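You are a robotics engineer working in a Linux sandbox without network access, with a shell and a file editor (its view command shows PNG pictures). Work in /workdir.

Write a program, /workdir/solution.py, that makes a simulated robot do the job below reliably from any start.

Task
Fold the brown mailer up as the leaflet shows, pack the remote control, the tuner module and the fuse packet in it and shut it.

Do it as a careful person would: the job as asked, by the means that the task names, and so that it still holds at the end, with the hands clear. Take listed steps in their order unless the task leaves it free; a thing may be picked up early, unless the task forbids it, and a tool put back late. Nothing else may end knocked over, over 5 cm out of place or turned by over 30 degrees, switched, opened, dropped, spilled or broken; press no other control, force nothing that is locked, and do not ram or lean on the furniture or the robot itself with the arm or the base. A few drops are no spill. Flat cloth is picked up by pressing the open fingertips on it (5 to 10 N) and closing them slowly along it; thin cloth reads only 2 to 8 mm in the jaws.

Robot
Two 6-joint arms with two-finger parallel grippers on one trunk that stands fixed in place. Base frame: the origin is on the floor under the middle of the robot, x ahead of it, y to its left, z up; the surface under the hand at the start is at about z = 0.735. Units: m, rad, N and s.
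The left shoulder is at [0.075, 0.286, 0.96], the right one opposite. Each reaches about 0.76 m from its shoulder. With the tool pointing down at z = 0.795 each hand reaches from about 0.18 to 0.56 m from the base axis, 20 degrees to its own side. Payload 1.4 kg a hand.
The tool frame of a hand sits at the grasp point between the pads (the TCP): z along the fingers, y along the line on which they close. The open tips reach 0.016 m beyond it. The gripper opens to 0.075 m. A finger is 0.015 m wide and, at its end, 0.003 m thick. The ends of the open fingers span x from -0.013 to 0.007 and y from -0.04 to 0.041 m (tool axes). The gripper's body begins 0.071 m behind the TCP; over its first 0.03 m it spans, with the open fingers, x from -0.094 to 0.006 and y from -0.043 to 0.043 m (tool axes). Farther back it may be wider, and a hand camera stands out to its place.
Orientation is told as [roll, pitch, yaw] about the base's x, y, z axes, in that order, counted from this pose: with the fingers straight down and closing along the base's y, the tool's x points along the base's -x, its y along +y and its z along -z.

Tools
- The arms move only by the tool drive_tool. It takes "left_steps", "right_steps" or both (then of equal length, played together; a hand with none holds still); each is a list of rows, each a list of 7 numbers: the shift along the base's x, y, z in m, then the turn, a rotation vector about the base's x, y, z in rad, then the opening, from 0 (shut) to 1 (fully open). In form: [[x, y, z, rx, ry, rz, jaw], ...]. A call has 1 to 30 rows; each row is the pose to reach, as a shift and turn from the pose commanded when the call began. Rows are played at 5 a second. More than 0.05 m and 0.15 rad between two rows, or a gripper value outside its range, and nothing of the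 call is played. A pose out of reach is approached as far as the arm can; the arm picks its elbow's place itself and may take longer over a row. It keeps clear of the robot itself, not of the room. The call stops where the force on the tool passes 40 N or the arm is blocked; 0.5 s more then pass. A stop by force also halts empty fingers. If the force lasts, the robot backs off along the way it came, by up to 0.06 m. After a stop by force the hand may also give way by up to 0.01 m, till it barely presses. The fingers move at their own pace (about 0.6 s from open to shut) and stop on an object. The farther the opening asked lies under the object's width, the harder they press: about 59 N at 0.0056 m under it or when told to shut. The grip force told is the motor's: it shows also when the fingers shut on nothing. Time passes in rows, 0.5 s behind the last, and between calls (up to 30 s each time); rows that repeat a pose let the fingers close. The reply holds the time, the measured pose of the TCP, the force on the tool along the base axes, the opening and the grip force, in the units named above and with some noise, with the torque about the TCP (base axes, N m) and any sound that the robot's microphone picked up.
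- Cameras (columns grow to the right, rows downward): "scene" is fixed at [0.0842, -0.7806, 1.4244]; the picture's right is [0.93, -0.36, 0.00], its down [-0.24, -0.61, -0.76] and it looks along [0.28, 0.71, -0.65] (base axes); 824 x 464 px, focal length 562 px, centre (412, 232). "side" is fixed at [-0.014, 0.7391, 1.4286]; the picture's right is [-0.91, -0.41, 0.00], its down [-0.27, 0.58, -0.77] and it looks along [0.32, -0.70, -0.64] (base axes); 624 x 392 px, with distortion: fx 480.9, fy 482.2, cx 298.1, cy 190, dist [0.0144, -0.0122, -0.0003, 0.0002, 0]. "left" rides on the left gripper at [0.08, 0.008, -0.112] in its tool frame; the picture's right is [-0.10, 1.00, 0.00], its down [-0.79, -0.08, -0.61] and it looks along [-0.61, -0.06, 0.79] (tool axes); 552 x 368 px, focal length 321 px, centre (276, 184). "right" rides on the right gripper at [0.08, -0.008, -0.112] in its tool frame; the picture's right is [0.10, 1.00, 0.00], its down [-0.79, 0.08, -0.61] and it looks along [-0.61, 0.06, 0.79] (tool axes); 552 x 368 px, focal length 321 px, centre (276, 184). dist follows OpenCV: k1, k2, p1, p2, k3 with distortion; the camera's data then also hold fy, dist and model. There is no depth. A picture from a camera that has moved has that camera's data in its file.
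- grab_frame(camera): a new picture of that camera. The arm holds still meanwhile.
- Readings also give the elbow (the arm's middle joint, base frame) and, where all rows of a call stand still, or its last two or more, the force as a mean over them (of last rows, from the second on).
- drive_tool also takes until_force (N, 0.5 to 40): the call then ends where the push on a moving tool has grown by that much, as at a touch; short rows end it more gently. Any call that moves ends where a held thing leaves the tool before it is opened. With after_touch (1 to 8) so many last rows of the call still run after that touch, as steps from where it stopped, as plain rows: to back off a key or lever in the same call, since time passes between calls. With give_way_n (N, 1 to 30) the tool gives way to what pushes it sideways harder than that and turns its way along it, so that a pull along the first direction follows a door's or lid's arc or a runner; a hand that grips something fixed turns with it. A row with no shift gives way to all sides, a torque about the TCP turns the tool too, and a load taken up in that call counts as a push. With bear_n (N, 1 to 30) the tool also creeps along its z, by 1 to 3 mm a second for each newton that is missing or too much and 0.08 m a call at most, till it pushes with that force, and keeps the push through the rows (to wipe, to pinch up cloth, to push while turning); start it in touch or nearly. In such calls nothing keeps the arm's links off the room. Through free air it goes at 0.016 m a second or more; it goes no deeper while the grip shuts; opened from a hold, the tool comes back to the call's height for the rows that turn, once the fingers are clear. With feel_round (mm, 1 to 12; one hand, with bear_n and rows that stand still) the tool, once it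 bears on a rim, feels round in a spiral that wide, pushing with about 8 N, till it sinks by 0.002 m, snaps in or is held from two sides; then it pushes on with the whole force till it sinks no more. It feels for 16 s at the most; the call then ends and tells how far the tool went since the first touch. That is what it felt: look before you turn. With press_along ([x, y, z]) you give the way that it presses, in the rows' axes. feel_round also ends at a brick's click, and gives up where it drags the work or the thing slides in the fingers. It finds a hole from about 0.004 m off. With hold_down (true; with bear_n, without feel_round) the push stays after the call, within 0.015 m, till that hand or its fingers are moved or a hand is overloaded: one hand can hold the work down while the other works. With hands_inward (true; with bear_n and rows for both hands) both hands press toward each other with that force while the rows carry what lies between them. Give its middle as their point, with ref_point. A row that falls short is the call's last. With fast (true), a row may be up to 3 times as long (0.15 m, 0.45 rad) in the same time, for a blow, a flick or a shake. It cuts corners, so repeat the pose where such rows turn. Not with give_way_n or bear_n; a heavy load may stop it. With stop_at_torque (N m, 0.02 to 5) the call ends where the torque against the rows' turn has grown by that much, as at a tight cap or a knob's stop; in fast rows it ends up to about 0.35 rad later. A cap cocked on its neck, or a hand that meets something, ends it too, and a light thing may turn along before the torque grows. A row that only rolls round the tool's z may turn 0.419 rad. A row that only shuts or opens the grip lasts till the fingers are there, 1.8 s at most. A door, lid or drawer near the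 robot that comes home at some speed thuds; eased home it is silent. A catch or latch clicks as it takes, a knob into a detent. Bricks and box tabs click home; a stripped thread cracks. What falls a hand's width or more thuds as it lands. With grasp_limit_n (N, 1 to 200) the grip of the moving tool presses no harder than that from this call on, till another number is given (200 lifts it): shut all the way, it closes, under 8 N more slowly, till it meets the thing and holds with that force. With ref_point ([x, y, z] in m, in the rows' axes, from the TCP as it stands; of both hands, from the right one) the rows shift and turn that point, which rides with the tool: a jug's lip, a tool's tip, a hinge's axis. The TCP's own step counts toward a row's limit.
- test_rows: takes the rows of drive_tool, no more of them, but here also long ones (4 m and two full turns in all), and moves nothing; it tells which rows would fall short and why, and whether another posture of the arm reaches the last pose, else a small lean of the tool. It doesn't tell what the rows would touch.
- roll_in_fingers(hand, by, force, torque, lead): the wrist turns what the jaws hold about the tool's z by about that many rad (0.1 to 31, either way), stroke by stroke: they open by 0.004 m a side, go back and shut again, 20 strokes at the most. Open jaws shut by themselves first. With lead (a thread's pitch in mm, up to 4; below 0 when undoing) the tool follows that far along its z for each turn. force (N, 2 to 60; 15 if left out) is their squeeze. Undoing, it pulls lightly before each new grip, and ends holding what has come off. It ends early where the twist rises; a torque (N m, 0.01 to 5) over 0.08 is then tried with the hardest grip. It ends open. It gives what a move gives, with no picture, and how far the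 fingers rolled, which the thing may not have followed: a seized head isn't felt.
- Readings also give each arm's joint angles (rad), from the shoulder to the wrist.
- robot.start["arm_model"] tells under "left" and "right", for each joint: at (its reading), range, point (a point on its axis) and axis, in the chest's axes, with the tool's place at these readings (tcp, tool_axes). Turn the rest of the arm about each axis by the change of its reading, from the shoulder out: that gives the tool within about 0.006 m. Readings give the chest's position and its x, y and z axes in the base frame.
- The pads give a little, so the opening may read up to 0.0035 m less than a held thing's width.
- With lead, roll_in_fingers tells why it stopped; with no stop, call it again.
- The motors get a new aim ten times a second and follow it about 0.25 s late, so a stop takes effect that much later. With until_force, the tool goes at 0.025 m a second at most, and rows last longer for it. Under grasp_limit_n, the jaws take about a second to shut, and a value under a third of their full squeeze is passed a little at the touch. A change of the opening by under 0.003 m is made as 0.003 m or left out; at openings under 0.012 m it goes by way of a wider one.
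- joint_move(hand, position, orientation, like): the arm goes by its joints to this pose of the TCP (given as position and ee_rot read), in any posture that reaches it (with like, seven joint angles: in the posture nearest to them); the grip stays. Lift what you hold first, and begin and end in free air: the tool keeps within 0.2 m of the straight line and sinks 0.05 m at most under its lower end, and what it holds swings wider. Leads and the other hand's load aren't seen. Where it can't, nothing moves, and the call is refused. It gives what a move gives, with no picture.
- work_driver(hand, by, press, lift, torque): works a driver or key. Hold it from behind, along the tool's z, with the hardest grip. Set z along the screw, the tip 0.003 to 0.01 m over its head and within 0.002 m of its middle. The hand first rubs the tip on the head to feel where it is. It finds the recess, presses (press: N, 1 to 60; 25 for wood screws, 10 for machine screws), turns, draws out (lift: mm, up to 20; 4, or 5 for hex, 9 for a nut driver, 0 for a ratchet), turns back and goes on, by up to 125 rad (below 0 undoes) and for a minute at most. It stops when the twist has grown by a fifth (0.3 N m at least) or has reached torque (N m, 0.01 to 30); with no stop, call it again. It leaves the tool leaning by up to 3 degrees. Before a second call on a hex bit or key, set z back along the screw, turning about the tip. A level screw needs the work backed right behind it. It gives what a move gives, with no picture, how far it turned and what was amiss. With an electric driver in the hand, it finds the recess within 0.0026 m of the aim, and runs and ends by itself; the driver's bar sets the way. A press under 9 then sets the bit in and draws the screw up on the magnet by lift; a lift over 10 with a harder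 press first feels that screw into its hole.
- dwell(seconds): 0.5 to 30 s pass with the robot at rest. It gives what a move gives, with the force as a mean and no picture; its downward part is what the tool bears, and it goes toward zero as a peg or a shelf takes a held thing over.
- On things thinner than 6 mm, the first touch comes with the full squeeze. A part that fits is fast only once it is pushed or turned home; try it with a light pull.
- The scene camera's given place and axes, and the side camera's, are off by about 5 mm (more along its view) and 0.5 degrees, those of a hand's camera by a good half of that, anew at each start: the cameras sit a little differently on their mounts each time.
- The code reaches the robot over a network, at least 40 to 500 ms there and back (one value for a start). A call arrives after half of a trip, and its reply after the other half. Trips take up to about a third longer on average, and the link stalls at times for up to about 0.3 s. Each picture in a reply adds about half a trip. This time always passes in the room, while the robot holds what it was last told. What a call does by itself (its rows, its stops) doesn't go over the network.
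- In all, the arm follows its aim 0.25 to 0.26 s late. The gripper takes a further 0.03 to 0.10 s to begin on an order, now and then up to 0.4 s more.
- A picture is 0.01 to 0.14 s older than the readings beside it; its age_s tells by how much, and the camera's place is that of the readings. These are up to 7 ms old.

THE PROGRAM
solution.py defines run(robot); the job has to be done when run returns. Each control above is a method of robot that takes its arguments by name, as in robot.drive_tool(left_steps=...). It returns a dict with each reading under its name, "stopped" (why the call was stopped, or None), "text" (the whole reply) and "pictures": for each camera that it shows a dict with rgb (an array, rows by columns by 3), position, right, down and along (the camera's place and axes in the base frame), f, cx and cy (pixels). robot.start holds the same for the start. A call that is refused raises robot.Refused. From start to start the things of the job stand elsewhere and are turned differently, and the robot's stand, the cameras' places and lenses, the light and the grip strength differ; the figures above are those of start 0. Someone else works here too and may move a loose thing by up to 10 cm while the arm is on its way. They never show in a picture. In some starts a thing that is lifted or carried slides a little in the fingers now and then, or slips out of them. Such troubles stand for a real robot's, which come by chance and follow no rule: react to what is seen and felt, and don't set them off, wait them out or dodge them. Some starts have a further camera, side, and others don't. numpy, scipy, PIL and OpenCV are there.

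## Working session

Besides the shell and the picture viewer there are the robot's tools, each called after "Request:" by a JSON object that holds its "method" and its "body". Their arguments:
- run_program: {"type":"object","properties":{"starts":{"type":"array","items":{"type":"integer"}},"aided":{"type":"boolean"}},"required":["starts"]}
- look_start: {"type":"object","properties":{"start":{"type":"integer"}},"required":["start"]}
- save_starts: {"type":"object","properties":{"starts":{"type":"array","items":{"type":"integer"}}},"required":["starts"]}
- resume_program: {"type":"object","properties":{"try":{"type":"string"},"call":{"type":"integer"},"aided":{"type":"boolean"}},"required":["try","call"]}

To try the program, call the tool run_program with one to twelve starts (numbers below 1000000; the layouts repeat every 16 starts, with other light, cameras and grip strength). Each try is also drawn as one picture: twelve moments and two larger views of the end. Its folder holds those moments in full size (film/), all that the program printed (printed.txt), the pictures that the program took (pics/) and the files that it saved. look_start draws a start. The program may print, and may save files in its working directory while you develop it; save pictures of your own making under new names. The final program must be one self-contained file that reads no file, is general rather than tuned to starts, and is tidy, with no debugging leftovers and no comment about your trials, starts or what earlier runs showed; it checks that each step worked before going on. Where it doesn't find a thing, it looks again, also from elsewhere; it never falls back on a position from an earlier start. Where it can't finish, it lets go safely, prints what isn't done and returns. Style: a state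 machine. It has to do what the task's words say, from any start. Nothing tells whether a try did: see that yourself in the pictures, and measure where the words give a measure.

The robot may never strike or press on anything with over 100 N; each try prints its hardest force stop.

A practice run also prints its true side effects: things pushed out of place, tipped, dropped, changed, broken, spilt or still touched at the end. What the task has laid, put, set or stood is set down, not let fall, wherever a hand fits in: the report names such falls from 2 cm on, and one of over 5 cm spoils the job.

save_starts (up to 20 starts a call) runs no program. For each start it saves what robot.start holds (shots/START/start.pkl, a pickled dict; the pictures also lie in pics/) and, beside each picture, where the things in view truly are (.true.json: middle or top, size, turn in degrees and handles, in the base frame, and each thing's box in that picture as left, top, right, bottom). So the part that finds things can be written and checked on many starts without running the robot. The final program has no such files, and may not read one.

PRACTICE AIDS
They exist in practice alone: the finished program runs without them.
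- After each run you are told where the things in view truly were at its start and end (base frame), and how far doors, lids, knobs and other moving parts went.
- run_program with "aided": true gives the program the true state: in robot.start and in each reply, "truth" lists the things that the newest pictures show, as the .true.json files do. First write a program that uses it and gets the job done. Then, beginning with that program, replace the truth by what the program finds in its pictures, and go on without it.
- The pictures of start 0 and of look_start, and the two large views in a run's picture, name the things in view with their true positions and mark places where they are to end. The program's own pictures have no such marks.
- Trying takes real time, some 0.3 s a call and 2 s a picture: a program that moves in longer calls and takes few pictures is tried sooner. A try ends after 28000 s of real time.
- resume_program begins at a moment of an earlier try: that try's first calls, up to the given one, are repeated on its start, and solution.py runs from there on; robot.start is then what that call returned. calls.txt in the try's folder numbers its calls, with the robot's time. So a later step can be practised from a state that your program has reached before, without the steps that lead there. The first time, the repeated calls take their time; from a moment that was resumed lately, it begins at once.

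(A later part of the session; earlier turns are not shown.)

```bash
cd /workdir/dev && sed -n 1,400p ops.py
```

```text
# ---------------------------------------------------------------- the hands' work
X, Y, Z = np.eye(3)
OTHER = {"left": "right", "right": "left"}
LID = ("lid", "flap", "left wing", "right wing")
PRESS_X = 0.41
LID_X = 0.4
HAND_PARTS = 1e-3 * np.array([(92, 0, -143), (-85, 30, -100), (-85, -30, -100), (0, 45, -80), (0, -45, -80)])
LOOKOUTS = ((None, None), ((-0.05, 0.39, 0.205), 0.075), ((-0.12, 0.33, 0.205), 0), ((0.04, 0.32, 0.19), 0.075),
            ((-0.04, 0.52, 0.19), 0.075), ((-0.12, 0.33, 0.205), 0.075), ((0.03, 0.42, 0.19), 0))
TRAY_BLOCKS = 1e-3 * np.array([[(0, 0, 36), (58, 100, 37)], [(56, 0, 135), (5, 149, 40)], [(56, 0, 160), (7, 87, 88)]])
OVER_TRAY, BESIDE_TRAY = np.array([(-0.006, 0, 0.1), (-0.03, 0.28, 0.11)])
PALM_EDGE = np.array([0.007, 0, -0.079])


def across(out=0.0, pitch=0.0):
    """Left tool axes, closing along y, camera toward the robot; the hand leans outward and toward the robot."""
    return rx(-np.radians(out)) @ ry(-np.radians(pitch)) @ DOWN


def along(out=0.0, pitch=0.0):
    """Left tool axes, closing along x, camera outward; the hand leans outward and toward the robot."""
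    return ry(-np.radians(pitch)) @ rx(-np.radians(out)) @ rz(-np.pi / 2) @ DOWN


def at(x, y, z):
    return np.array([x, y, z]) / 1000


def sole(R):
    """How far the lowest corner of the shut fingertips lies under their middle."""
    return -min((R @ at(x, y, 1))[2] for x in (-6, 7) for y in (-3, 3)) * Z


def landing(p, force):
    """Waypoints that set the fingertips down gently at p and then press."""
    return [Way(p + 0.016 * Z), Way(p + 0.006 * Z, speed=0.05), Way(p, speed=0.016), Way(force=-3 * Z, rows=2),
            Way(force=-force * Z, rows=1 + force // 12)]


class Work:
    """What all the handwork shares. Lengths given to at() are in mm; angles of creases and leans are in degrees."""

    def __init__(self, rig):
        self.rig, self.go = rig, rig.go
        self.angles = dict.fromkeys(NAMES[1:], 0.0)
        self.fast, self.carried = set(), set()
        self.held = None

    def figures(self):
        x, y, yaw = self.rig.pose
        return np.array([1000 * x, 1000 * y, np.degrees(yaw), *self.angles.values()])

    def see(self, bent=(), spread=10, hands=()):
        """Measures the mailer's place and creases; those in bent are expected at new angles."""
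        self.angles.update(bent)
        for moved, others, least in ((5, 3, 0.55), (36, 3, 0.52), (12, 15, 0.48)):
            loose = [0.3 if name in self.fast else 2 if "top" in name else max(spread * (name in bent), others)
                     for name in self.angles]
            fit = Fit(self.rig.views(hands), self.figures(), np.array([moved, moved, moved / 3, *loose]))
            if fit.quality > least:
                x, y, yaw = fit.figures[:3]
                self.rig.pose = np.array([x / 1000, y / 1000, np.radians(yaw)])
                self.angles = dict(zip(self.angles, fit.figures[3:]))
                return
            parked = [hand for hand in HANDS if self.rig.arms[hand].parked]
            if parked:
                self.park(parked, 0, at(moved, 10, 25))
        raise Trouble("the mailer is not to be made out")

    def bend(self, hand):
        """How far an inner wall is bent against its outer wall."""
        return self.angles[hand + " top"] + self.angles[hand + " inner"]

    def check_card(self, hands):
        if not all(0.001 < self.rig.arms[hand].gap_read < 0.008 for hand in listed(hands)):
            raise Trouble("the jaws have missed the card")

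    def park(self, hands, rise=60, aside=0.0):
        """Draws the hands back to where their cameras overlook the mailer."""
        rig, ways = self.rig, {}
        origin, B = place(np.clip(rig.pose, (0.3, -0.11, -0.1), (0.47, 0.11, 0.1)))
        if "back" in self.fast:
            rest = Way(at(-55, 235, 185) + aside, rz(0.25) @ along(38, 6))
        else:
            rest = Way(at(-60, 205, 185) + aside, rz(0.42) @ along(22))
        for hand in listed(hands):
            (p, R), way = rig.at(hand, True), rest if hand == "left" else rest.mirrored()
            up = unit(Z - R[:, 2]) * rise / 1000 * (not rig.arms[hand].parked)
            share = next((s for s in (1, 0.6, 0.3) if rig.reaches(hand, Way(p + s * up, R), margin=-0.05)), 0)
            ways[hand] = [Way(rows=2), Way(p + share * up),
                          Way(*rig.own(hand, B @ way.p + origin, B @ way.R), 0.075, speed=0.25, swing=True)]
        rig.move(ways)
        for hand in ways:
            arm = rig.arms[hand]
            if arm.unsure or np.abs(arm.q - arm.command).max() > 0.065:
                rig.resync(hand)
            arm.parked = True

    def let_go(self, hands, gap=0.03):
        self.go(hands, Way(gap=gap, rows=2))
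        self.park(hands)


class Folding(Work):
    """The handwork that turns the flat blank into a tray."""

    def slide(self, shift):
        """Pushes the flat blank along x by the edges of both side flaps."""
        way, R = np.sign(shift) * X, along(8, -14 * np.sign(shift))
        start = at(0, 205, 0) - 0.064 * way + sole(R)
        end = start + (0.0095 + abs(shift)) * way
        self.go(HANDS, Way(start + 0.04 * Z, R, 0, speed=0.25, swing=True), *landing(start, 2.5),
                Way(force=2.5 * (way - Z)), Way(end, force=2.5 * (way - Z), speed=0.05),
                Way(force=2.5 * (way - Z), rows=2), Way(end - 0.01 * way + 0.004 * Z), Way(end - 0.01 * way + 0.04 * Z))
        self.rig.pose = self.rig.pose + shift * X
        self.park(HANDS)
        self.see()

    def hold(self, hand, x, y, out=33, force=22):
        """Presses the mailer on the board with both fingertips."""
        R = along(out)
        p = at(x, y, 3) + sole(R)
        self.go(hand, Way(p + 0.07 * Z, R, 0.07, speed=0.25, swing=True), *landing(p, force))

    def pry(self, hand, hinge, inward, length, R, push=6.0, start=0.0, top=55, moment=0.04):
        """Lifts a flat panel by pushing on its edge, so that it keeps a slope that a finger gets under."""
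        start, top = np.radians([start, top])
        depth = np.clip(length * np.sin(start), 0, 0.022)

        def edge(angle):
            return hinge + length * (Z * np.sin(angle) - inward * np.cos(angle)) - 0.002 * inward - depth * Z + sole(R)

        def load(angle):
            lift, c, s = moment / length * min(1, (angle - start) / (0.25 + start)), np.cos(angle), np.sin(angle)
            return inward * (push * c + lift * s) + Z * (lift * c - push * s)

        first = edge(start) - 0.01 * inward
        over = first + 0.016 * inward + 0.055 * Z
        self.go(hand, Way(over, R, 0, speed=0.25, swing=True), *landing(first, 3),
                Way(edge(start), force=3.5 * inward - 3 * Z, speed=0.04),
                Way(force=5 * inward - 2 * Z, rows=2), Way(force=push * inward - 2 * Z, rows=push // 4),
                Way(force=load(start)),
                *[Way(edge(a), force=load(a), speed=0.05) for a in np.linspace(start, top, 6)[1:]],
                Way(edge(top) - 0.02 * inward), Way(first + 0.026 * Z), Way(over))
        self.park(hand, 25)

    def back_ear(self, hand):
        """Pries a back ear up and lays it flat on its wall, so that it stays nearly square to it."""
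        name = hand + " back ear"
        pitch = next((p for p in range(0, 40, 5) if self.rig.reaches(hand, Way(at(105, 110, 0), across(-18, p)))), 40)
        for push in (6, 6, 8, 7):
            if self.angles[name] > 17:
                break
            self.pry(hand, at(86, 95, 0), -Y, 0.051, across(-18, pitch), push, max(self.angles[name], 0), 64)
            self.see({name: 18})
        R, start = across(38, pitch), self.angles[name]
        if start < 12:
            raise Trouble("a back ear does not come off the board")

        def under(angle, push=0.0, off=0.0):
            if angle < 50:
                p = on("left back ear", at(86, 146, 0), {"left back ear": angle}) + 0.009 * R[:, 2] + 0.002 * R[:, 1]
            else:
                p = on("left back ear", at(86, 135, -3), {"left back ear": angle})
            normal = rx(np.radians(max(angle, 45))) @ Z
            return Way(p - off * normal, R, force=push * normal, speed=0.05 if angle < 70 else 0.09)

        first = under(start).p
        self.go(hand, Way(first + at(0, 26, 35), R, 0, speed=0.25, swing=True), Way(first + at(0, 18, 0), speed=0.06),
                under(start), *[under(a, 2) for a in np.linspace(start + 8, 75, 4)],
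                *[under(a, 1) for a in (100, 125, 150, 172)], Way(force=-3 * Z, rows=5),
                *[under(a, 0, 0.003) for a in (150, 120, 90, 65)], Way(at(80, 150, 80)))
        self.park(hand, 0)
        self.see({name: 88}, 25)

    def pry_side(self, hand):
        """Bends an inner wall up far enough for the jaws to take it."""
        for push in (6, 7, 8, 6):
            if self.bend(hand) > 22:
                return
            self.pry(hand, at(0, 174, 0), -Y, 0.07, across(-18), push, max(self.bend(hand), 0), 76, 0.07)
            self.see({hand + " top": 4, hand + " inner": 20})

    def front_wall(self, hand):
        """Pries the stiff front wall off the board, pushing nearly in line with the hand that holds the mailer."""
        for pitch, push in ((-8, 12), (-13, 13), (-5, 14), (-17, 12), (-10, 16), (-13, 10), (-8, 14)):
            angle = self.angles["front"]
            if angle > 21:
                return
            if angle < 2.2:
                self.pry(hand, at(-56.5, 24, 0), X, 0.0705, along(21, pitch), push, 0, 35, 0.22)
            else:
                self.pry(hand, at(-56.5, 24, 0), X, 0.0705, along(21, -5), 7, angle, 64, 0.22)
            self.see({"front": angle + 8})
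        raise Trouble("the front wall does not come off the board")

    def overfold_front(self, hand):
        """Pushes the front wall well past upright, so that it springs back only a little short of it."""
        start = self.angles["front"]

        def push(angle, R, share=1.0):
            turn = ry(np.radians(angle))
            if angle < 90:
                p, force = on("front", at(-127, 60, 1.5), {"front": angle}) - at(3, 0, 22), (3, 0, 3.1)
            else:
                p, force = on("front", at(-108, 60, -3), {"front": angle}), (1, 0, 5)
            return Way(p + sole(R), R, force=turn @ force * share, speed=0.08)

        R = along(16, -4)
        first = push(start, R).p
        self.go(hand, Way(first + at(-10, 0, 25), R, 0, speed=0.25, swing=True), Way(first - 0.008 * X, speed=0.06),
                Way(first, force=3 * X, speed=0.04, rows=2),
                *[push(a, R) for a in np.linspace(start, 88, 6)[1:]],
                *[push(a, along(25, 5)) for a in (105, 122, 138)],
                Way(force=6 * (X - Z), rows=15), *[push(a, along(25, 5), 0) for a in (125, 100)],
                Way(at(-85, 60, 60)))
        for aside in (25, 75):
            self.park(hand, 60, at(aside, 0, 0))
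            self.see({"front": 76}, 16)
            if self.angles["front"] > 63:
                return

    def pinch_front(self, hand):
        """Holds the front wall upright and the mailer down."""
        def grip(wall, rise=0.0, **more):
            return Way(on("front", at(-90, 42, 1.5), {"front": wall}) + rise * Z, along(35, 90 - wall), **more)

        wall = max(self.angles["front"], 66)
        self.go(hand, grip(wall - 8, 0.06, gap=0.05, speed=0.25, swing=True), grip(wall), Way(gap=0, rows=4),
                grip(86, rows=2), Way(force=-14 * Z, rows=2))
        self.check_card(hand)

    def front_ear(self, hand):
        """Leads a front ear round with one finger, then pinches it flat on its wall so that it stays square to it."""
        def pin(angle, gap, pitch, push=3.0):
            R, turn = along(30, pitch), rz(-np.radians(angle))
            p = at(-56.5, 95, 18 + angle / 15) + turn @ at(-2 - 5 * np.sin(np.radians(angle)), 32, 0)
            return Way(p - R[:, 1] * gap / 2000, R, gap / 1000, push * turn[:, 0], speed=0.06, rows=2)

        start = min(self.angles[hand + " front ear"], 50)
        first = pin(start, 36, 16, 0).p + rz(-np.radians(start)) @ at(-18, 6, 0)
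        lean = next((a for a in range(16, 0, -2) if self.rig.reaches(hand, Way(first, along(30, a)), margin=0)), 0)
        self.go(hand, Way(first + at(0, -4, 35), along(26, lean - 4), 0.036, speed=0.25, swing=True),
                Way(first, along(30, lean), speed=0.08), pin(start, 36, lean, 0),
                *[pin(a, 36 + a / 5, lean * (1 - a / 96)) for a in np.linspace(start, 100, 5)[1:]],
                pin(118, 56, 0), pin(134, 52, 0), pin(148, 38, 0, 2), pin(162, 22, 0, 1), pin(174, 8, 0, 0),
                Way(rows=4), pin(140, 44, 0, 0), pin(105, 56, 0, 0), Way(at(-52, 115, 26)))
        self.park(hand)
        self.see({hand + " front ear": 90}, 30)

    def spread_ears(self, hand):
        """Pushes ears that lean into the tray back out to the side wall's crease."""
        ears = (hand + " front ear", hand + " back ear")
        for y in (83, 90, 97, None):
            if max(self.angles[ear] for ear in ears) < 100:
                return
            if y is None:
                raise Trouble("an ear keeps leaning into the tray")
            self.go(hand, Way(at(-8, 150, 120), along(27, 12), 0.03, speed=0.25, swing=True), Way(at(-5, 70, 90)),
                    Way(at(-1, 48, 42)), Way(at(-1, y, 42), force=Y, speed=0.05), Way(force=Y, rows=2),
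                    Way(at(-1, 62, 42)), Way(at(-5, 80, 100)))
            self.park(hand, 0)
            self.see(dict.fromkeys(ears, 84), 15)

    def ear_grip(self, wall, slant, back=0.0, out=20, **more):
        """Waypoint of a hand on a back ear, with the fingers at a slant to the back wall's normal."""
        R = ry(-np.radians(wall)) @ across(out, -slant)
        p = on("left back ear", at(94, 117, 1.5), {"back": wall, "left back ear": 90 - out})
        return Way(p - back * R[:, 2], R, **more)

    def raise_back(self):
        """Raises the back wall by its ears stroke by stroke, and ends pressing the ears down on the base."""
        grip, rig = self.ear_grip, self.rig

        def widest(wall, back=0.0):
            return next((s for s in range(42, -30, -2)
                         if all(rig.reaches(hand, grip(wall, s), grip(wall, s, back, 12)) for hand in HANDS)), -30)

        def stroke(start, top, slant, out=20):
            return [grip(a, slant, 0, np.interp(a, (56, 76), (20, out)), force=-np.interp(a, (65, 87), (2, 5)) * Z,
                         torque=-0.15 * Y, rows=2) for a in np.linspace(start, top, 6)[1:]]

        wall, y = self.angles["back"], rig.pose[1]
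        goal = np.array([PRESS_X, y - np.clip(y, -0.04, 0.04) * (wall < 15), 0])
        slant = widest(wall, 0.04)
        self.go(HANDS, grip(wall, slant - 8, 0.055, 12, gap=0.04, speed=0.25, swing=True), grip(wall, slant, 0.02, 12),
                grip(wall, slant, speed=0.06), Way(gap=0, rows=4))
        for _ in range(3):
            self.check_card(HANDS)
            if slant >= 40 and abs(rig.pose[0] - PRESS_X) < 0.012:
                break
            top = min(slant + 54, 80)
            rest = 0.55 * top
            self.go(HANDS, *stroke(wall, top, slant), *[grip(a, slant) for a in np.linspace(top, rest, 3)[1:]])
            if rig.pose is not goal:
                lifted = Way(grip(rest, slant).p + 0.006 * Z, speed=0.06)
                self.go(HANDS, lifted)
                rig.pose = goal
                self.go(HANDS, lifted, grip(rest, slant))
            wall = next((a for a in np.linspace(rest, top - 14, 4) if widest(a - 3) >= 42), rest)
            bear = {"force": -2 * Z * (wall > rest), "torque": -0.005 * (wall - rest) * Y}
            self.go(HANDS, grip((rest + wall) / 2, slant, **bear), grip(wall, slant, **bear))
            slant = widest(wall - 3)
            for hand in HANDS:
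                self.go(hand, Way(gap=0.02, rows=3), grip(wall, slant), Way(gap=0, rows=4), Way(**bear))
        self.go(HANDS, *stroke(wall, 87, slant, 3), grip(89, slant, 0, 2, force=-10 * Z, torque=-0.1 * Y, rows=4))
        self.angles.update({"back": 88, "left back ear": 87, "right back ear": 87})
        self.check_card(HANDS)
        self.see()

    def span(self, hand):
        """Keeps both long walls upright: the palm drags the front ear down, then the fingertips pinch the back ear."""
        R = across(0, 45)

        def palm(wall, push=(0, 0, 0), rise=0.0, pinch=0.0, **more):
            p = on("left front ear", at(-124, 110, 1.5), {"front": wall, "left front ear": 90}) + rise * Z
            return Way(p - R @ PALM_EDGE, R, force=push - pinch * Z, torque=np.cross(R @ PALM_EDGE, push), **more)

        wall = self.angles["front"] - 2
        self.go(hand, Way(gap=0.044, rows=2), palm(wall, rise=0.018, speed=0.08),
                palm(wall, rise=0.005, gap=0.034, rows=2), palm(wall, (1, 0, -4), rows=2), palm(wall, (4, 0, -6)),
                palm(90, (4, 0, -7), rows=5), palm(90, (3, 0, -10), rows=3),
                palm(90, (3, 0, -9), gap=0, rows=4), palm(90, (2, 0, -8), pinch=12, rows=3))
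        self.check_card(hand)

    def lift_side(self, hand):
        """Creases an outer wall by carrying its inner wall up and part of the way back."""
        def grip(outer, bend, back=0.0, **more):
            R = across(90 - outer - bend, 22)
            p = on("left inner", at(-14, 220, 1.5), {"left outer": outer, "left top": 5, "left inner": bend - 5})
            return Way(p - back * R[:, 2], R, **more)

        outer = self.angles[hand + " outer"]
        bend = max(36 - outer, self.bend(hand))
        self.go(hand, grip(outer, bend + 8, 0.05, gap=0.04, speed=0.25, swing=True), grip(outer, bend, 0.034),
                grip(outer, bend, speed=0.08), Way(gap=0, rows=4))
        self.check_card(hand)
        rising = np.linspace((outer, bend), (82, 8), 7)[1:]
        self.go(hand, *[grip(a, b, force=rx(np.radians(a)) @ (0, 0, 2)) for a, b in rising], Way(rows=2),
                grip(60, 18), grip(36, 24), Way(gap=0.04, rows=2), grip(36, 24, 0.055), Way(at(-30, 240, 135)))
        self.see({hand + " outer": 37, hand + " top": 3, hand + " inner": 19}, 14, [hand])

    def roll_side(self, hand):
        """Pushes the outer wall upright and backs it with one finger while the other rolls the inner wall down.

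        The angles noted are those to which the wall springs back unless it gets locked.
        """
        def corner(bends, pitch=34, back=0.0, push=(0, 0)):
            angles = dict(zip(("left outer", "left top", "left inner"), np.clip(bends, start, (89, 60, 120))))
            upper = on("left inner", at(14, 227, -1), angles)
            span = on("left outer", at(14, 123, 0), angles) - upper
            gap, R = min(0.07, np.linalg.norm(span)), across(min(56, np.degrees(np.arctan2(-span[2], span[1]))), pitch)
            p = upper + R[:, 1] * gap / 2 + back * Y
            return Way(p, R, gap, (0, -push[0], -push[1]), speed=0.06 + 2 * back, swing=back > 0.03, rows=2)

        start = np.array([self.angles[f"{hand} {name}"] for name in ("outer", "top", "inner")])
        self.angles.update({hand + " outer": 52, hand + " top": 20, hand + " inner": 80})
        self.go(hand, corner(start, 15, 0.05), corner(start, 20, 0.015),
                corner((start[0] + 8, 8, start[2] + 7), 25, push=(1, 0)),
                corner((max(65, start[0] + 12), 10, 34), push=(1, 0)), corner((89, 10, 36), push=(2, 1)),
                *[corner((89, a, b), push=(2, 3)) for a, b in ((12, 62), (15, 85), (17, 105), (22, 120), (40, 120))],
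                self.astride(2, 14, z=26))

    def astride(self, force, gap, rows=3, z=15):
        """Waypoint of a hand astride a side wall, with its palm bearing on the wall's top."""
        R = across(0, 34)
        return Way(at(14, 98.5 - gap / 2, z), R, gap / 1000, (0, -1, -force),
                   np.cross(R @ PALM_EDGE, -force * Z) * (z < 20), rows=rows)

    def lock_side(self, hand):
        """Works the top crease, then sweeps the tabs over their slots under load and presses till they click."""
        press, self.rig.heard = self.astride, ""
        for attempt, force in enumerate((29, 31, 31, 33, 31, 33)):
            if attempt % 2 == 0:
                self.go(hand, press(15, 14, 4), press(15, 34, 2), press(force, 34), press(force, 25), press(force, 34),
                        press(3, 34), press(3, 14))
            self.go(hand, press(force - 4, 14, 6), press(force - 4, 14, 2), press(force - 4, 7, 4),
                    press(force - 4, 16), press(force + 1, 16, 2), press(force + 1, 16), press(10, 16))
            if "click" in self.rig.heard:
                return

    def close_side(self, hand):
        """Rolls a side wall over its two ears and locks it. The other hand keeps its hold between the tries."""
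        parts = [f"{hand} {part}" for part in ("outer", "top", "inner", "front ear", "back ear")]
        for _ in range(3):
            self.rig.heard = ""
            try:
                if self.angles[hand + " outer"] < 25:
                    self.spread_ears(hand)
                    self.lift_side(hand)
                self.roll_side(hand)
                self.lock_side(hand)
            except Trouble as trouble:
                print(f"closing the {hand} side: {trouble}")
            if "click" in self.rig.heard:
                self.angles.update(dict.fromkeys(parts, 90.0))
                self.fast.update(parts)
                return
```

```bash
cd /workdir/dev && sed -n 400,740p ops.py
```

```text
                return
            self.go(hand, Way(rows=3), Way(gap=0.06, rows=3),
                    Way(np.maximum(self.rig.at(hand)[0], at(-50, 97, 100)), across(4, 34), swing=True))
            self.park(hand, 20)
            self.see({part: self.angles[part] for part in parts[:3]}, 25)
        raise Trouble("the tabs do not click home")

    def centre(self, shift, turn):
        """Carries the tray by its side walls to where both hands reach its lid, if it is farther off than this."""
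        def grip(z, gap, **more):
            return Way(at(0, 94.5, z), across(4, 30), gap, **more)

        x, y, yaw = self.rig.pose
        if np.hypot(x - LID_X, y / 2.4) < shift and abs(yaw) < turn:
            return
        self.go(HANDS, grip(110, 0.045, speed=0.25, swing=True), grip(48, 0.045), Way(gap=0.0085), Way(rows=3),
                grip(52, None))
        self.rig.pose = np.array([LID_X, np.clip(self.rig.pose[1], -0.02, 0.02), 0.0])
        self.go(HANDS, grip(52, None, speed=0.06), grip(47, None), Way(gap=0.04, rows=3), grip(100, None))
        self.park(HANDS)
        self.see()


class Packing(Work):
    """The handwork that brings the things into the tray."""

    def locate(self, views, name, centre, reach, floor=BOARD_Z, on_edge=False, **limits):
        """Where a thing lies, or stands on its long edge, on a floor of this height and its yaw, or None."""
        size, shape = extent(name, on_edge), Shape(self.figures())
        top = np.append(centre[:2], floor + size[2])
        for view in views:
            shape.cover(view, top[2])
        found = find_thing(views, name, size, top, np.broadcast_to(reach, 2), **limits)
        return found and (np.append(found[0][:2], floor + 0.002), found[1])

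    def in_tray(self, name, level):
        return self.locate(self.rig.views(), name, self.rig.pose, (0.04, 0.07), BOARD_Z + CARD + LAYER * level)

    def search(self, name, on_edge):
        """Yields likely places of a thing on the board, as the hands' cameras see it from one lookout after another."""
        barred = [(self.rig.pose, 0.085)]
        for i, (lookout, gap) in enumerate(LOOKOUTS):
            if lookout is not None:
                self.go(HANDS, Way(lookout, along(-12, 14), gap, speed=0.25, swing=True))
            found = self.locate(self.rig.views(HANDS), name, self.rig.board.mean(0), (0.245, 0.56), on_edge=on_edge,
                                least=0.34 - 0.025 * i, barred=barred)
            if found:
                yield found
                barred.append((found[0], 0.03))

    def room(self, hand, q, gap=0.075):
        """How far an arm in this posture keeps off the tray and its upright lid."""
        (centres, radii), (origin, B) = self.rig.arms[hand].balls(q, gap), place(self.rig.pose)
        beyond = np.abs((centres - origin) @ B - TRAY_BLOCKS[:, :1]) - TRAY_BLOCKS[:, 1:]
        return (np.linalg.norm(np.maximum(beyond, 0), axis=2) - radii).min()

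    def travel(self, hand, p, R, gap=None, speed=0.25):
        """Lifts a hand and swings it to a pose beside the tray, by as wide a detour as it takes to keep off the lid."""
        def least_room(ways):
            try:
                return min(0.03, *(self.room(hand, q, opening) for (q, _, opening), in self.rig.sample({hand: ways})))
            except Trouble:
                return -1

        here = self.rig.at(hand, True)[0]
        here[2] = max(here[2], 0.1 if here[1] < 0.12 else 0.045)
        wide = [(np.maximum(here, (-1, y, 0)), np.maximum(p, (-1, y, 0))) for y in (-1, 0.24, 0.28, 0.32, 0.36)]
        self.go(hand, *max(([Way(here), Way(a), Way(b, R, gap, speed=speed, swing=True), Way(p, swing=True)]
                            for a, b in wide), key=least_room))

    def withdraw(self, hand):
        self.travel(hand, at(-30, 290, 150), along(25, 6))
        self.park(hand, 0)

    def choose_grasp(self, hand, spot, yaw):
        """The most upright grasp across a lying thing and the axes with which it goes into the tray, or None."""
        rig = self.rig
        outward = unit([spot[0] - 0.06, spot[1] - 0.3 * SIDE[hand], 0])
        options = [(abs(lean - 5) + 2.5 * abs(tilt) - 4 * np.cos(yaw + turn) - 5000 * spare, lean, tilt, turn, spare)
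                   for lean in range(-25, 46, 5) for tilt in range(-30, 31, 5) for turn in (0, np.pi)
                   for spare in (0.02, 0.004, -0.012)]
        for _, lean, tilt, turn, spare in sorted(options):
            R, beyond = rz(yaw + turn) @ across(tilt, lean), spot + spare * outward
            postures = (rig.arms[hand].solve(p + z * Z, R, 0.1) for p in (spot, beyond) for z in (0, 0.05))
            if ((spot + HAND_PARTS @ R.T)[:, 0].min() > 0.17 + spare
                    and all(q is not None and self.room(hand, q) > spare for q in postures)
                    and rig.reaches(hand, *(Way(p, along(lean, 12)) for p in (BESIDE_TRAY, OVER_TRAY)), margin=0)):
                return (*rig.own(hand, spot, R), along(lean, 12))
        return None

    def look_closely(self, hand, name, found, on_edge):
        """Checks the place of a thing from just above it; gives the place as it is seen there, or None."""
        def free(p, R):
            return rig.reaches(hand, Way(p, R)) and self.room(hand, rig.posture(hand, Way(p, R))) > 0.015

        rig, length, kind = self.rig, THINGS[name][1], {"on_edge": True, "least": 0.25} if on_edge else {}
        for _ in range(3):
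            spot, grasp = found[0], self.choose_grasp(hand, *found)
            if not grasp:
                return None
            p, R, _ = grasp
            above, aside = p - 0.07 * R[:, 2] + 0.005 * Z, unit(R[:, 0] * (1, 1, 0))
            places = (above + shift * aside for shift in (length / 2 - 0.04, 0, -0.02))
            self.travel(hand, next((view for view in places if free(view, R)), p + 0.055 * Z), R, 0.075)
            found = (self.locate([rig.look(hand)], name, spot, 0.11, **kind)
                     or self.locate(rig.views([hand]), name, spot, 0.13, **kind))
            if not found or np.linalg.norm(found[0] - spot) < 0.016:
                break
        return found

    def reach_for(self, name, on_edge=False):
        """Brings a hand over a thing on the board. Gives the hand and its grasp, or None if the thing is not there."""
        for found in self.search(name, on_edge):
            hand = "left" if found[0][1] > self.rig.pose[1] else "right"
            self.park(OTHER[hand], 0)
            self.go(hand, Way(at(-30, 290, 150), speed=0.25))
            found = self.look_closely(hand, name, found, on_edge)
            grasp = found and self.choose_grasp(hand, *found)
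            if grasp:
                return (hand, *grasp)
            self.withdraw(hand)
        self.park(HANDS, 0)
        return None

    def lay_flat(self, name):
        """Tips a thing that has come to stand on its edge flat with one finger; tells whether it was seen standing."""
        grasp = self.reach_for(name, on_edge=True)
        if grasp:
            hand, p, R, _ = grasp
            start, way = p + 0.03 * Z, unit(R[:, 1] * (1, 1, 0))
            way = way * np.sign(way @ (at(0, 320, 0) - p))
            start[2] += 0.037 * R[2, 1] * np.sign(way @ R[:, 1])
            self.travel(hand, start + 0.035 * Z, R, speed=0.12)
            self.go(hand, Way(start, speed=0.06), Way(start + 0.056 * way, speed=0.04),
                    Way(start + 0.056 * way + 0.035 * Z))
            self.withdraw(hand)
        return bool(grasp)

    def pick(self, name, hand, p, R):
        """Takes a thing up from the board."""
        width = THINGS[name][0]
        p = p + sole(R) + abs(R[2, 1]) * width / 2 * Z
        self.travel(hand, p + 0.04 * Z, R, speed=0.12)
        self.held = (hand, name, self.rig.arms[hand].tip(self.rig.posture(hand, Way(p, R), -1)))
        self.go(hand, Way(p + 0.015 * Z), Way(p, speed=0.04), Way(gap=width - 0.007, rows=3), Way(rows=2),
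                Way(p + 0.02 * Z, speed=0.06))
        self.check_held()

    def feels(self, hand, name):
        return abs(self.rig.arms[hand].gap_read - THINGS[name][0]) < 0.0045

    def check_held(self):
        hand, name, _ = self.held
        if not self.feels(hand, name):
            raise Trouble(f"the {name} is not squarely in the jaws")

    def put_back(self):
        """Sets a thing that is still in the jaws down where it was taken, and draws the hand back."""
        hand, name, spot = self.held
        p, R = self.rig.own(hand, *spot)
        if self.rig.arms[hand].squeeze > 5:
            self.travel(hand, p + 0.045 * Z, R, speed=0.12)
            self.go(hand, Way(p + 0.015 * Z), Way(p + 0.002 * Z, speed=0.03), Way(gap=0.075, rows=3))
        self.held = None
        self.withdraw(hand)

    def carry_in(self, hand, R):
        """Brings the held thing over the tray."""
        self.travel(hand, BESIDE_TRAY, R, speed=0.15)
        self.check_held()
        self.see()
        self.carried.add(self.held[1])
        self.go(hand, Way(BESIDE_TRAY, R), Way(OVER_TRAY, speed=0.15))
        self.check_held()

    def lay(self, hand, name, level, R):
        """Sets the held thing down in the middle of the tray; tells whether the jaws still felt it there."""
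        rest = at(8, 0, 9 + 16 * level) + sole(R)
        self.go(hand, Way(rest + 0.012 * Z), Way(rest, speed=0.025), Way(rows=2))
        felt, self.held = self.feels(hand, name), None
        self.go(hand, Way(gap=THINGS[name][0] + 0.009), Way(rows=2), Way(OVER_TRAY),
                Way(at(-30, 150, 120), speed=0.25))
        self.park(hand, 0)
        self.see()
        return felt

    def straighten(self, name, level):
        """Moves a thing to the middle of the tray if it is seen to lie in the way of the lid's wings or flap."""
        width, length, _ = THINGS[name]
        for _ in range(3):
            found = self.in_tray(name, level)
            if not found:
                return
            p, R = self.rig.own("left", found[0], rz(found[1] % np.pi - np.pi / 2))
            if np.all((np.abs(p) + np.abs(R) @ [width / 2, length / 2, 0])[:2] < (0.042, 0.081)):
                return
            p, R = p + sole(along(5, 12)) + 0.004 * Z, R @ along(5, 12)
            self.go("left", Way(at(-30, 150, 120), R, width + 0.022, speed=0.25, swing=True), Way(OVER_TRAY),
                    Way(p + 0.025 * Z), Way(p, speed=0.04), Way(gap=width - 0.007, rows=3), Way(rows=2),
                    Way(p + 0.008 * Z), Way(at(8, 0, 20 + 16 * level), along(5, 12), speed=0.04))
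            self.lay("left", name, level, along(5, 12))


class Closing(Work):
    """The handwork on the lid."""

    def edge_grip(self, panel, point, slant, angles, back=0.0, **more):
        """Waypoint of a hand whose jaws take the lid's flap or wing between them, from above and outside."""
        angles = {"back": 90, **angles}
        slant = np.radians(slant)
        R = folded(angles)[panel][0] @ rz(slant) @ tool(-X, Y)
        return Way(on(panel, point, angles) - back * R[:, 2], R, **more)

    def crease_wings(self):
        """Turns each wing in while the other hand holds the lid by the other wing."""
        def grip(wing, back=0.0, **more):
            return self.edge_grip("left wing", at(184, 122, 1.5), 70, {"left wing": wing}, back, **more)

        self.go(HANDS, grip(0, 0.06, gap=0.06, speed=0.25, swing=True), grip(0), Way(gap=0, rows=4), Way(force=-3 * Z))
        self.check_card(HANDS)
        for hand in HANDS:
            self.go(hand, *[grip(a, force=-3 * Z, torque=0.14 * Z) for a in np.linspace(0, 110, 9)[1:]],
                    Way(force=-3 * Z, torque=0.14 * Z, rows=2), *[grip(a, force=-3 * Z) for a in (95, 80, 65, 52)])
        self.go(HANDS, Way(gap=0.024, rows=2), grip(52, 0.05))
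        self.park(HANDS, 0)
        self.see({"left wing": 51, "right wing": 51}, 21)

    def flap_grip(self, flap, lid=0.0, back=0.0, **more):
        """Waypoint of a hand on the tuck flap, turned with it as far as the wrist goes."""
        spot, turn = at(286, 35, 1.5), np.clip(flap + lid, 0, 74 - 0.75 * max(lid, 0))
        R = self.edge_grip("flap", spot, 50, {"flap": turn}).R
        return Way(on("flap", spot, {"back": 90, "lid": lid, "flap": flap}) - back * R[:, 2], R, **more)

    def take_flap(self, hand):
        """Takes the tuck flap in the jaws and draws the lid upright; gives the flap's angle."""
        grip, flap, lid = self.flap_grip, self.angles["flap"], self.angles["lid"]
        self.go(hand, Way(at(-10, 200, 250), speed=0.25),
                grip(flap, lid, 0.065, gap=0.075 if lid > 12 else 0.06, speed=0.25, swing=True), grip(flap, lid),
                Way(gap=0, rows=4), grip(flap, lid / 2, speed=0.08), grip(flap, speed=0.08))
        self.check_card(hand)
        return flap

    def flatten_wing(self, hand):
        """Pinches a wing flat on the lid, so that it stays square to it; the other hand holds the box by its flap."""
        def pin(wing, off=0.0):
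            tip = on("left wing", at(180, 130, -off), {"back": 90, "left wing": wing})
            gap, R = min(0.07, 0.062 - tip[0] + 0.016 * (wing < 110)), along(np.interp(wing, (60, 150), (58, 72)))
            return Way(tip + X * gap / 2, R, gap, speed=0.08)

        holder, start = OTHER[hand], min(self.angles[hand + " wing"], 50)
        flap = self.take_flap(holder)
        self.go(holder, Way(force=-4.5 * Z, rows=2))
        self.go(hand, Way(at(38, 170, 145), along(55), 0.03, speed=0.2, swing=True), pin(start, 14),
                *[pin(a) for a in (*np.linspace(start, 105, 5), 120, 135, 150, 165)], Way(rows=15))
        self.go(hand, *[pin(a, 4) for a in (140, 115, 90)], Way(at(30, 150, 145)))
        self.go(holder, Way(rows=2), Way(gap=0.05, rows=2), self.flap_grip(flap, 0, 0.065, swing=True))
        self.park(HANDS, 0)
        self.see({hand + " wing": 91}, 17)

    def crease_flap(self, hand, force):
        """Turns the flap over in the jaws as far as the wrist goes, then pushes it on with the upper finger."""
        def push(flap, gap, share=1.0, rows=2):
            R, load = grip(72).R, share * force * (np.interp(flap, (74, 100), (0.08, 0.3)) * X - Z)
            upper = R[:, 1] * np.sign(R[2, 1]) * (gap - 3) / 2000
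            return Way(grip(flap).p - upper, R, gap / 1000, load, speed=0.06, rows=rows)

        grip, turning = self.flap_grip, np.linspace(self.take_flap(hand), 74, 8)
        self.go(hand, *[grip(a, force=(0.5, 0, -4.5), torque=-0.16 * Y) for a in turning])
        self.go(hand, push(74, 14), push(85, 24), push(98, 32), push(110, 36), push(110, 36, rows=3))
        self.go(hand, push(90, 32, 0.4), push(74, 30, 0), grip(58), grip(58, 0, 0.06),
                Way(at(-40, 190, 230), speed=0.25))
        self.park(hand, 0)
        self.see({"lid": 0, "flap": 55}, 23)

    def tuck(self, hand):
        """Takes the lid's end between the fingertips: one bends the flap in while the other leads the lid down."""
        def corner(lid, flap, pitch, force, spare=0.0, spot=283):
            angles, R = {"back": 90, "lid": lid, "flap": flap}, along(np.interp(flap, (60, 105), (44, 32)), pitch)
            tip, crease = on("flap", at(spot, 20, 0), angles), on("lid", at(237, 20, 0), angles)
            normal = folded(angles)["lid"][0][:, 2]
            gap = (tip - crease) @ normal / -(R[:, 1] @ normal) + spare
            backward = np.interp(flap, (55, 90), (0, 0.28)) * (pitch == 0)
            return Way(tip + R[:, 1] * gap / 2 + sole(along(32)), R, gap, force * (backward * X - Z), speed=0.06)

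        def press(lid, force, off=0.0):
            R = along(32)
            p = on("lid", at(208, 20, -off), {"back": 90, "lid": lid})
            return Way(p - 0.03 * X + sole(R), R, 0.06, -force * Z, speed=0.06)

        lid, flap = self.angles["lid"], self.angles["flap"]
        first = corner(lid, flap, 0, 0, 0.016, 288)
        bending = [(lid + 2, a) for a in np.linspace(flap, 108, 6)[1:]]
        self.go(hand, Way(first.p + at(0, 115, 14), first.R, first.gap, speed=0.25, swing=True),
                Way(first.p + at(4, 0, 12)), first,
                *[corner(b, a, 0, min(4.5, (a - flap) / 6), 0.014, 288) for b, a in bending],
                corner(lid + 4, 116, 0, 4.5, 0.006, 285), *[corner(lid + 7, 119, 0, 4.5)] * 2)
        self.see({"lid": lid + 10, "flap": 120}, 6)
        p, R = self.rig.at(hand)
        reach = p - R[:, 1] * self.rig.arms[hand].gap_read / 2 - sole(R) - on("lid", at(237, 20, 0), self.angles)
        bent = np.degrees(np.arctan2(-reach[0], reach[2])) - self.angles["lid"]
        if bent < 113 or np.hypot(reach[0], reach[2]) < 0.035:
            self.go(hand, *[corner(b, a, 0, 0, 0.02, 288) for b, a in bending[::-1]], Way(first.p + at(0, 115, 14)))
            self.angles.update({"lid": lid + 8, "flap": 58})
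            raise Trouble("the flap did not bend far enough")
        self.go(hand, *[corner(a, 119, 0.6 * a, 3.5, -0.002) for a in np.linspace(lid + 18, 46, 4)],
                *[corner(a, 119, 0.6 * a, 2.5, -0.003) for a in (54, 60, 64)])
        self.go(hand, press(69, 3), press(80, 5), press(91, 8), Way(force=-10 * Z, rows=10),
                press(90, 0), press(90, 0, 50))
        self.park(hand)

    def see_lid(self):
        """Measures the lid, starting from half open: a shut lid's rim would also fit the rim of an open tray."""
        self.see(dict(zip(LID, (50, 50, 90, 90))), 25)
        if self.angles["lid"] > 72:
            self.see(dict.fromkeys(LID, 90), 36)

    def press_lid(self, hand):
        """Presses the front of a lid that is not quite home."""
        R = along(25, 3)
        p = at(-32, 10, 73) + sole(R)
        self.go(hand, Way(p + 0.07 * Z, R, 0, speed=0.25, swing=True), Way(p + 0.03 * Z),
                Way(p, force=-6 * Z, speed=0.05), Way(force=-18 * Z, rows=4), Way(force=-18 * Z, rows=5),
                Way(rows=2), Way(p + 0.04 * Z))
        self.park(hand)
        self.see()

    def reopen(self, hand, back):
        """Pushes the lid by its flap this far back past upright, while the other hand presses a side wall down."""
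        def push(lid, force=0.0, off=0.0):
            edge = on("flap", at(301, 25, 3), {"back": 90, "lid": lid, "flap": flap})
            return Way(edge + 0.022 * R[:, 2] - off * X, R, 0, (force, 0, force * max(lid, 0) / 80), speed=0.07)

        start, flap, R, away = self.angles["lid"], self.angles["flap"], along(45, 12), at(-36, 150, 100)
        first = push(start, 0, 0.02).p
        self.go(OTHER[hand], Way(away, along(50), 0, speed=0.25, swing=True), *landing(at(-36, 91, 71), 12))
        self.go(hand, Way(first + at(0, 110, 30), R, 0, speed=0.25, swing=True), Way(first),
                *[push(a, 2) for a in np.linspace(start, -back, 12) if self.rig.reaches(hand, push(a))],
                Way(force=2 * X, rows=8), *[push(a, 0, 0.015) for a in (0, 15, 30)], Way(at(-70, 160, 190), speed=0.25))
        self.go(OTHER[hand], Way(rows=2), Way(away))
        self.park(HANDS, 0)
        self.see(dict(zip(LID, (5, flap, 92, 92))), 20)
```

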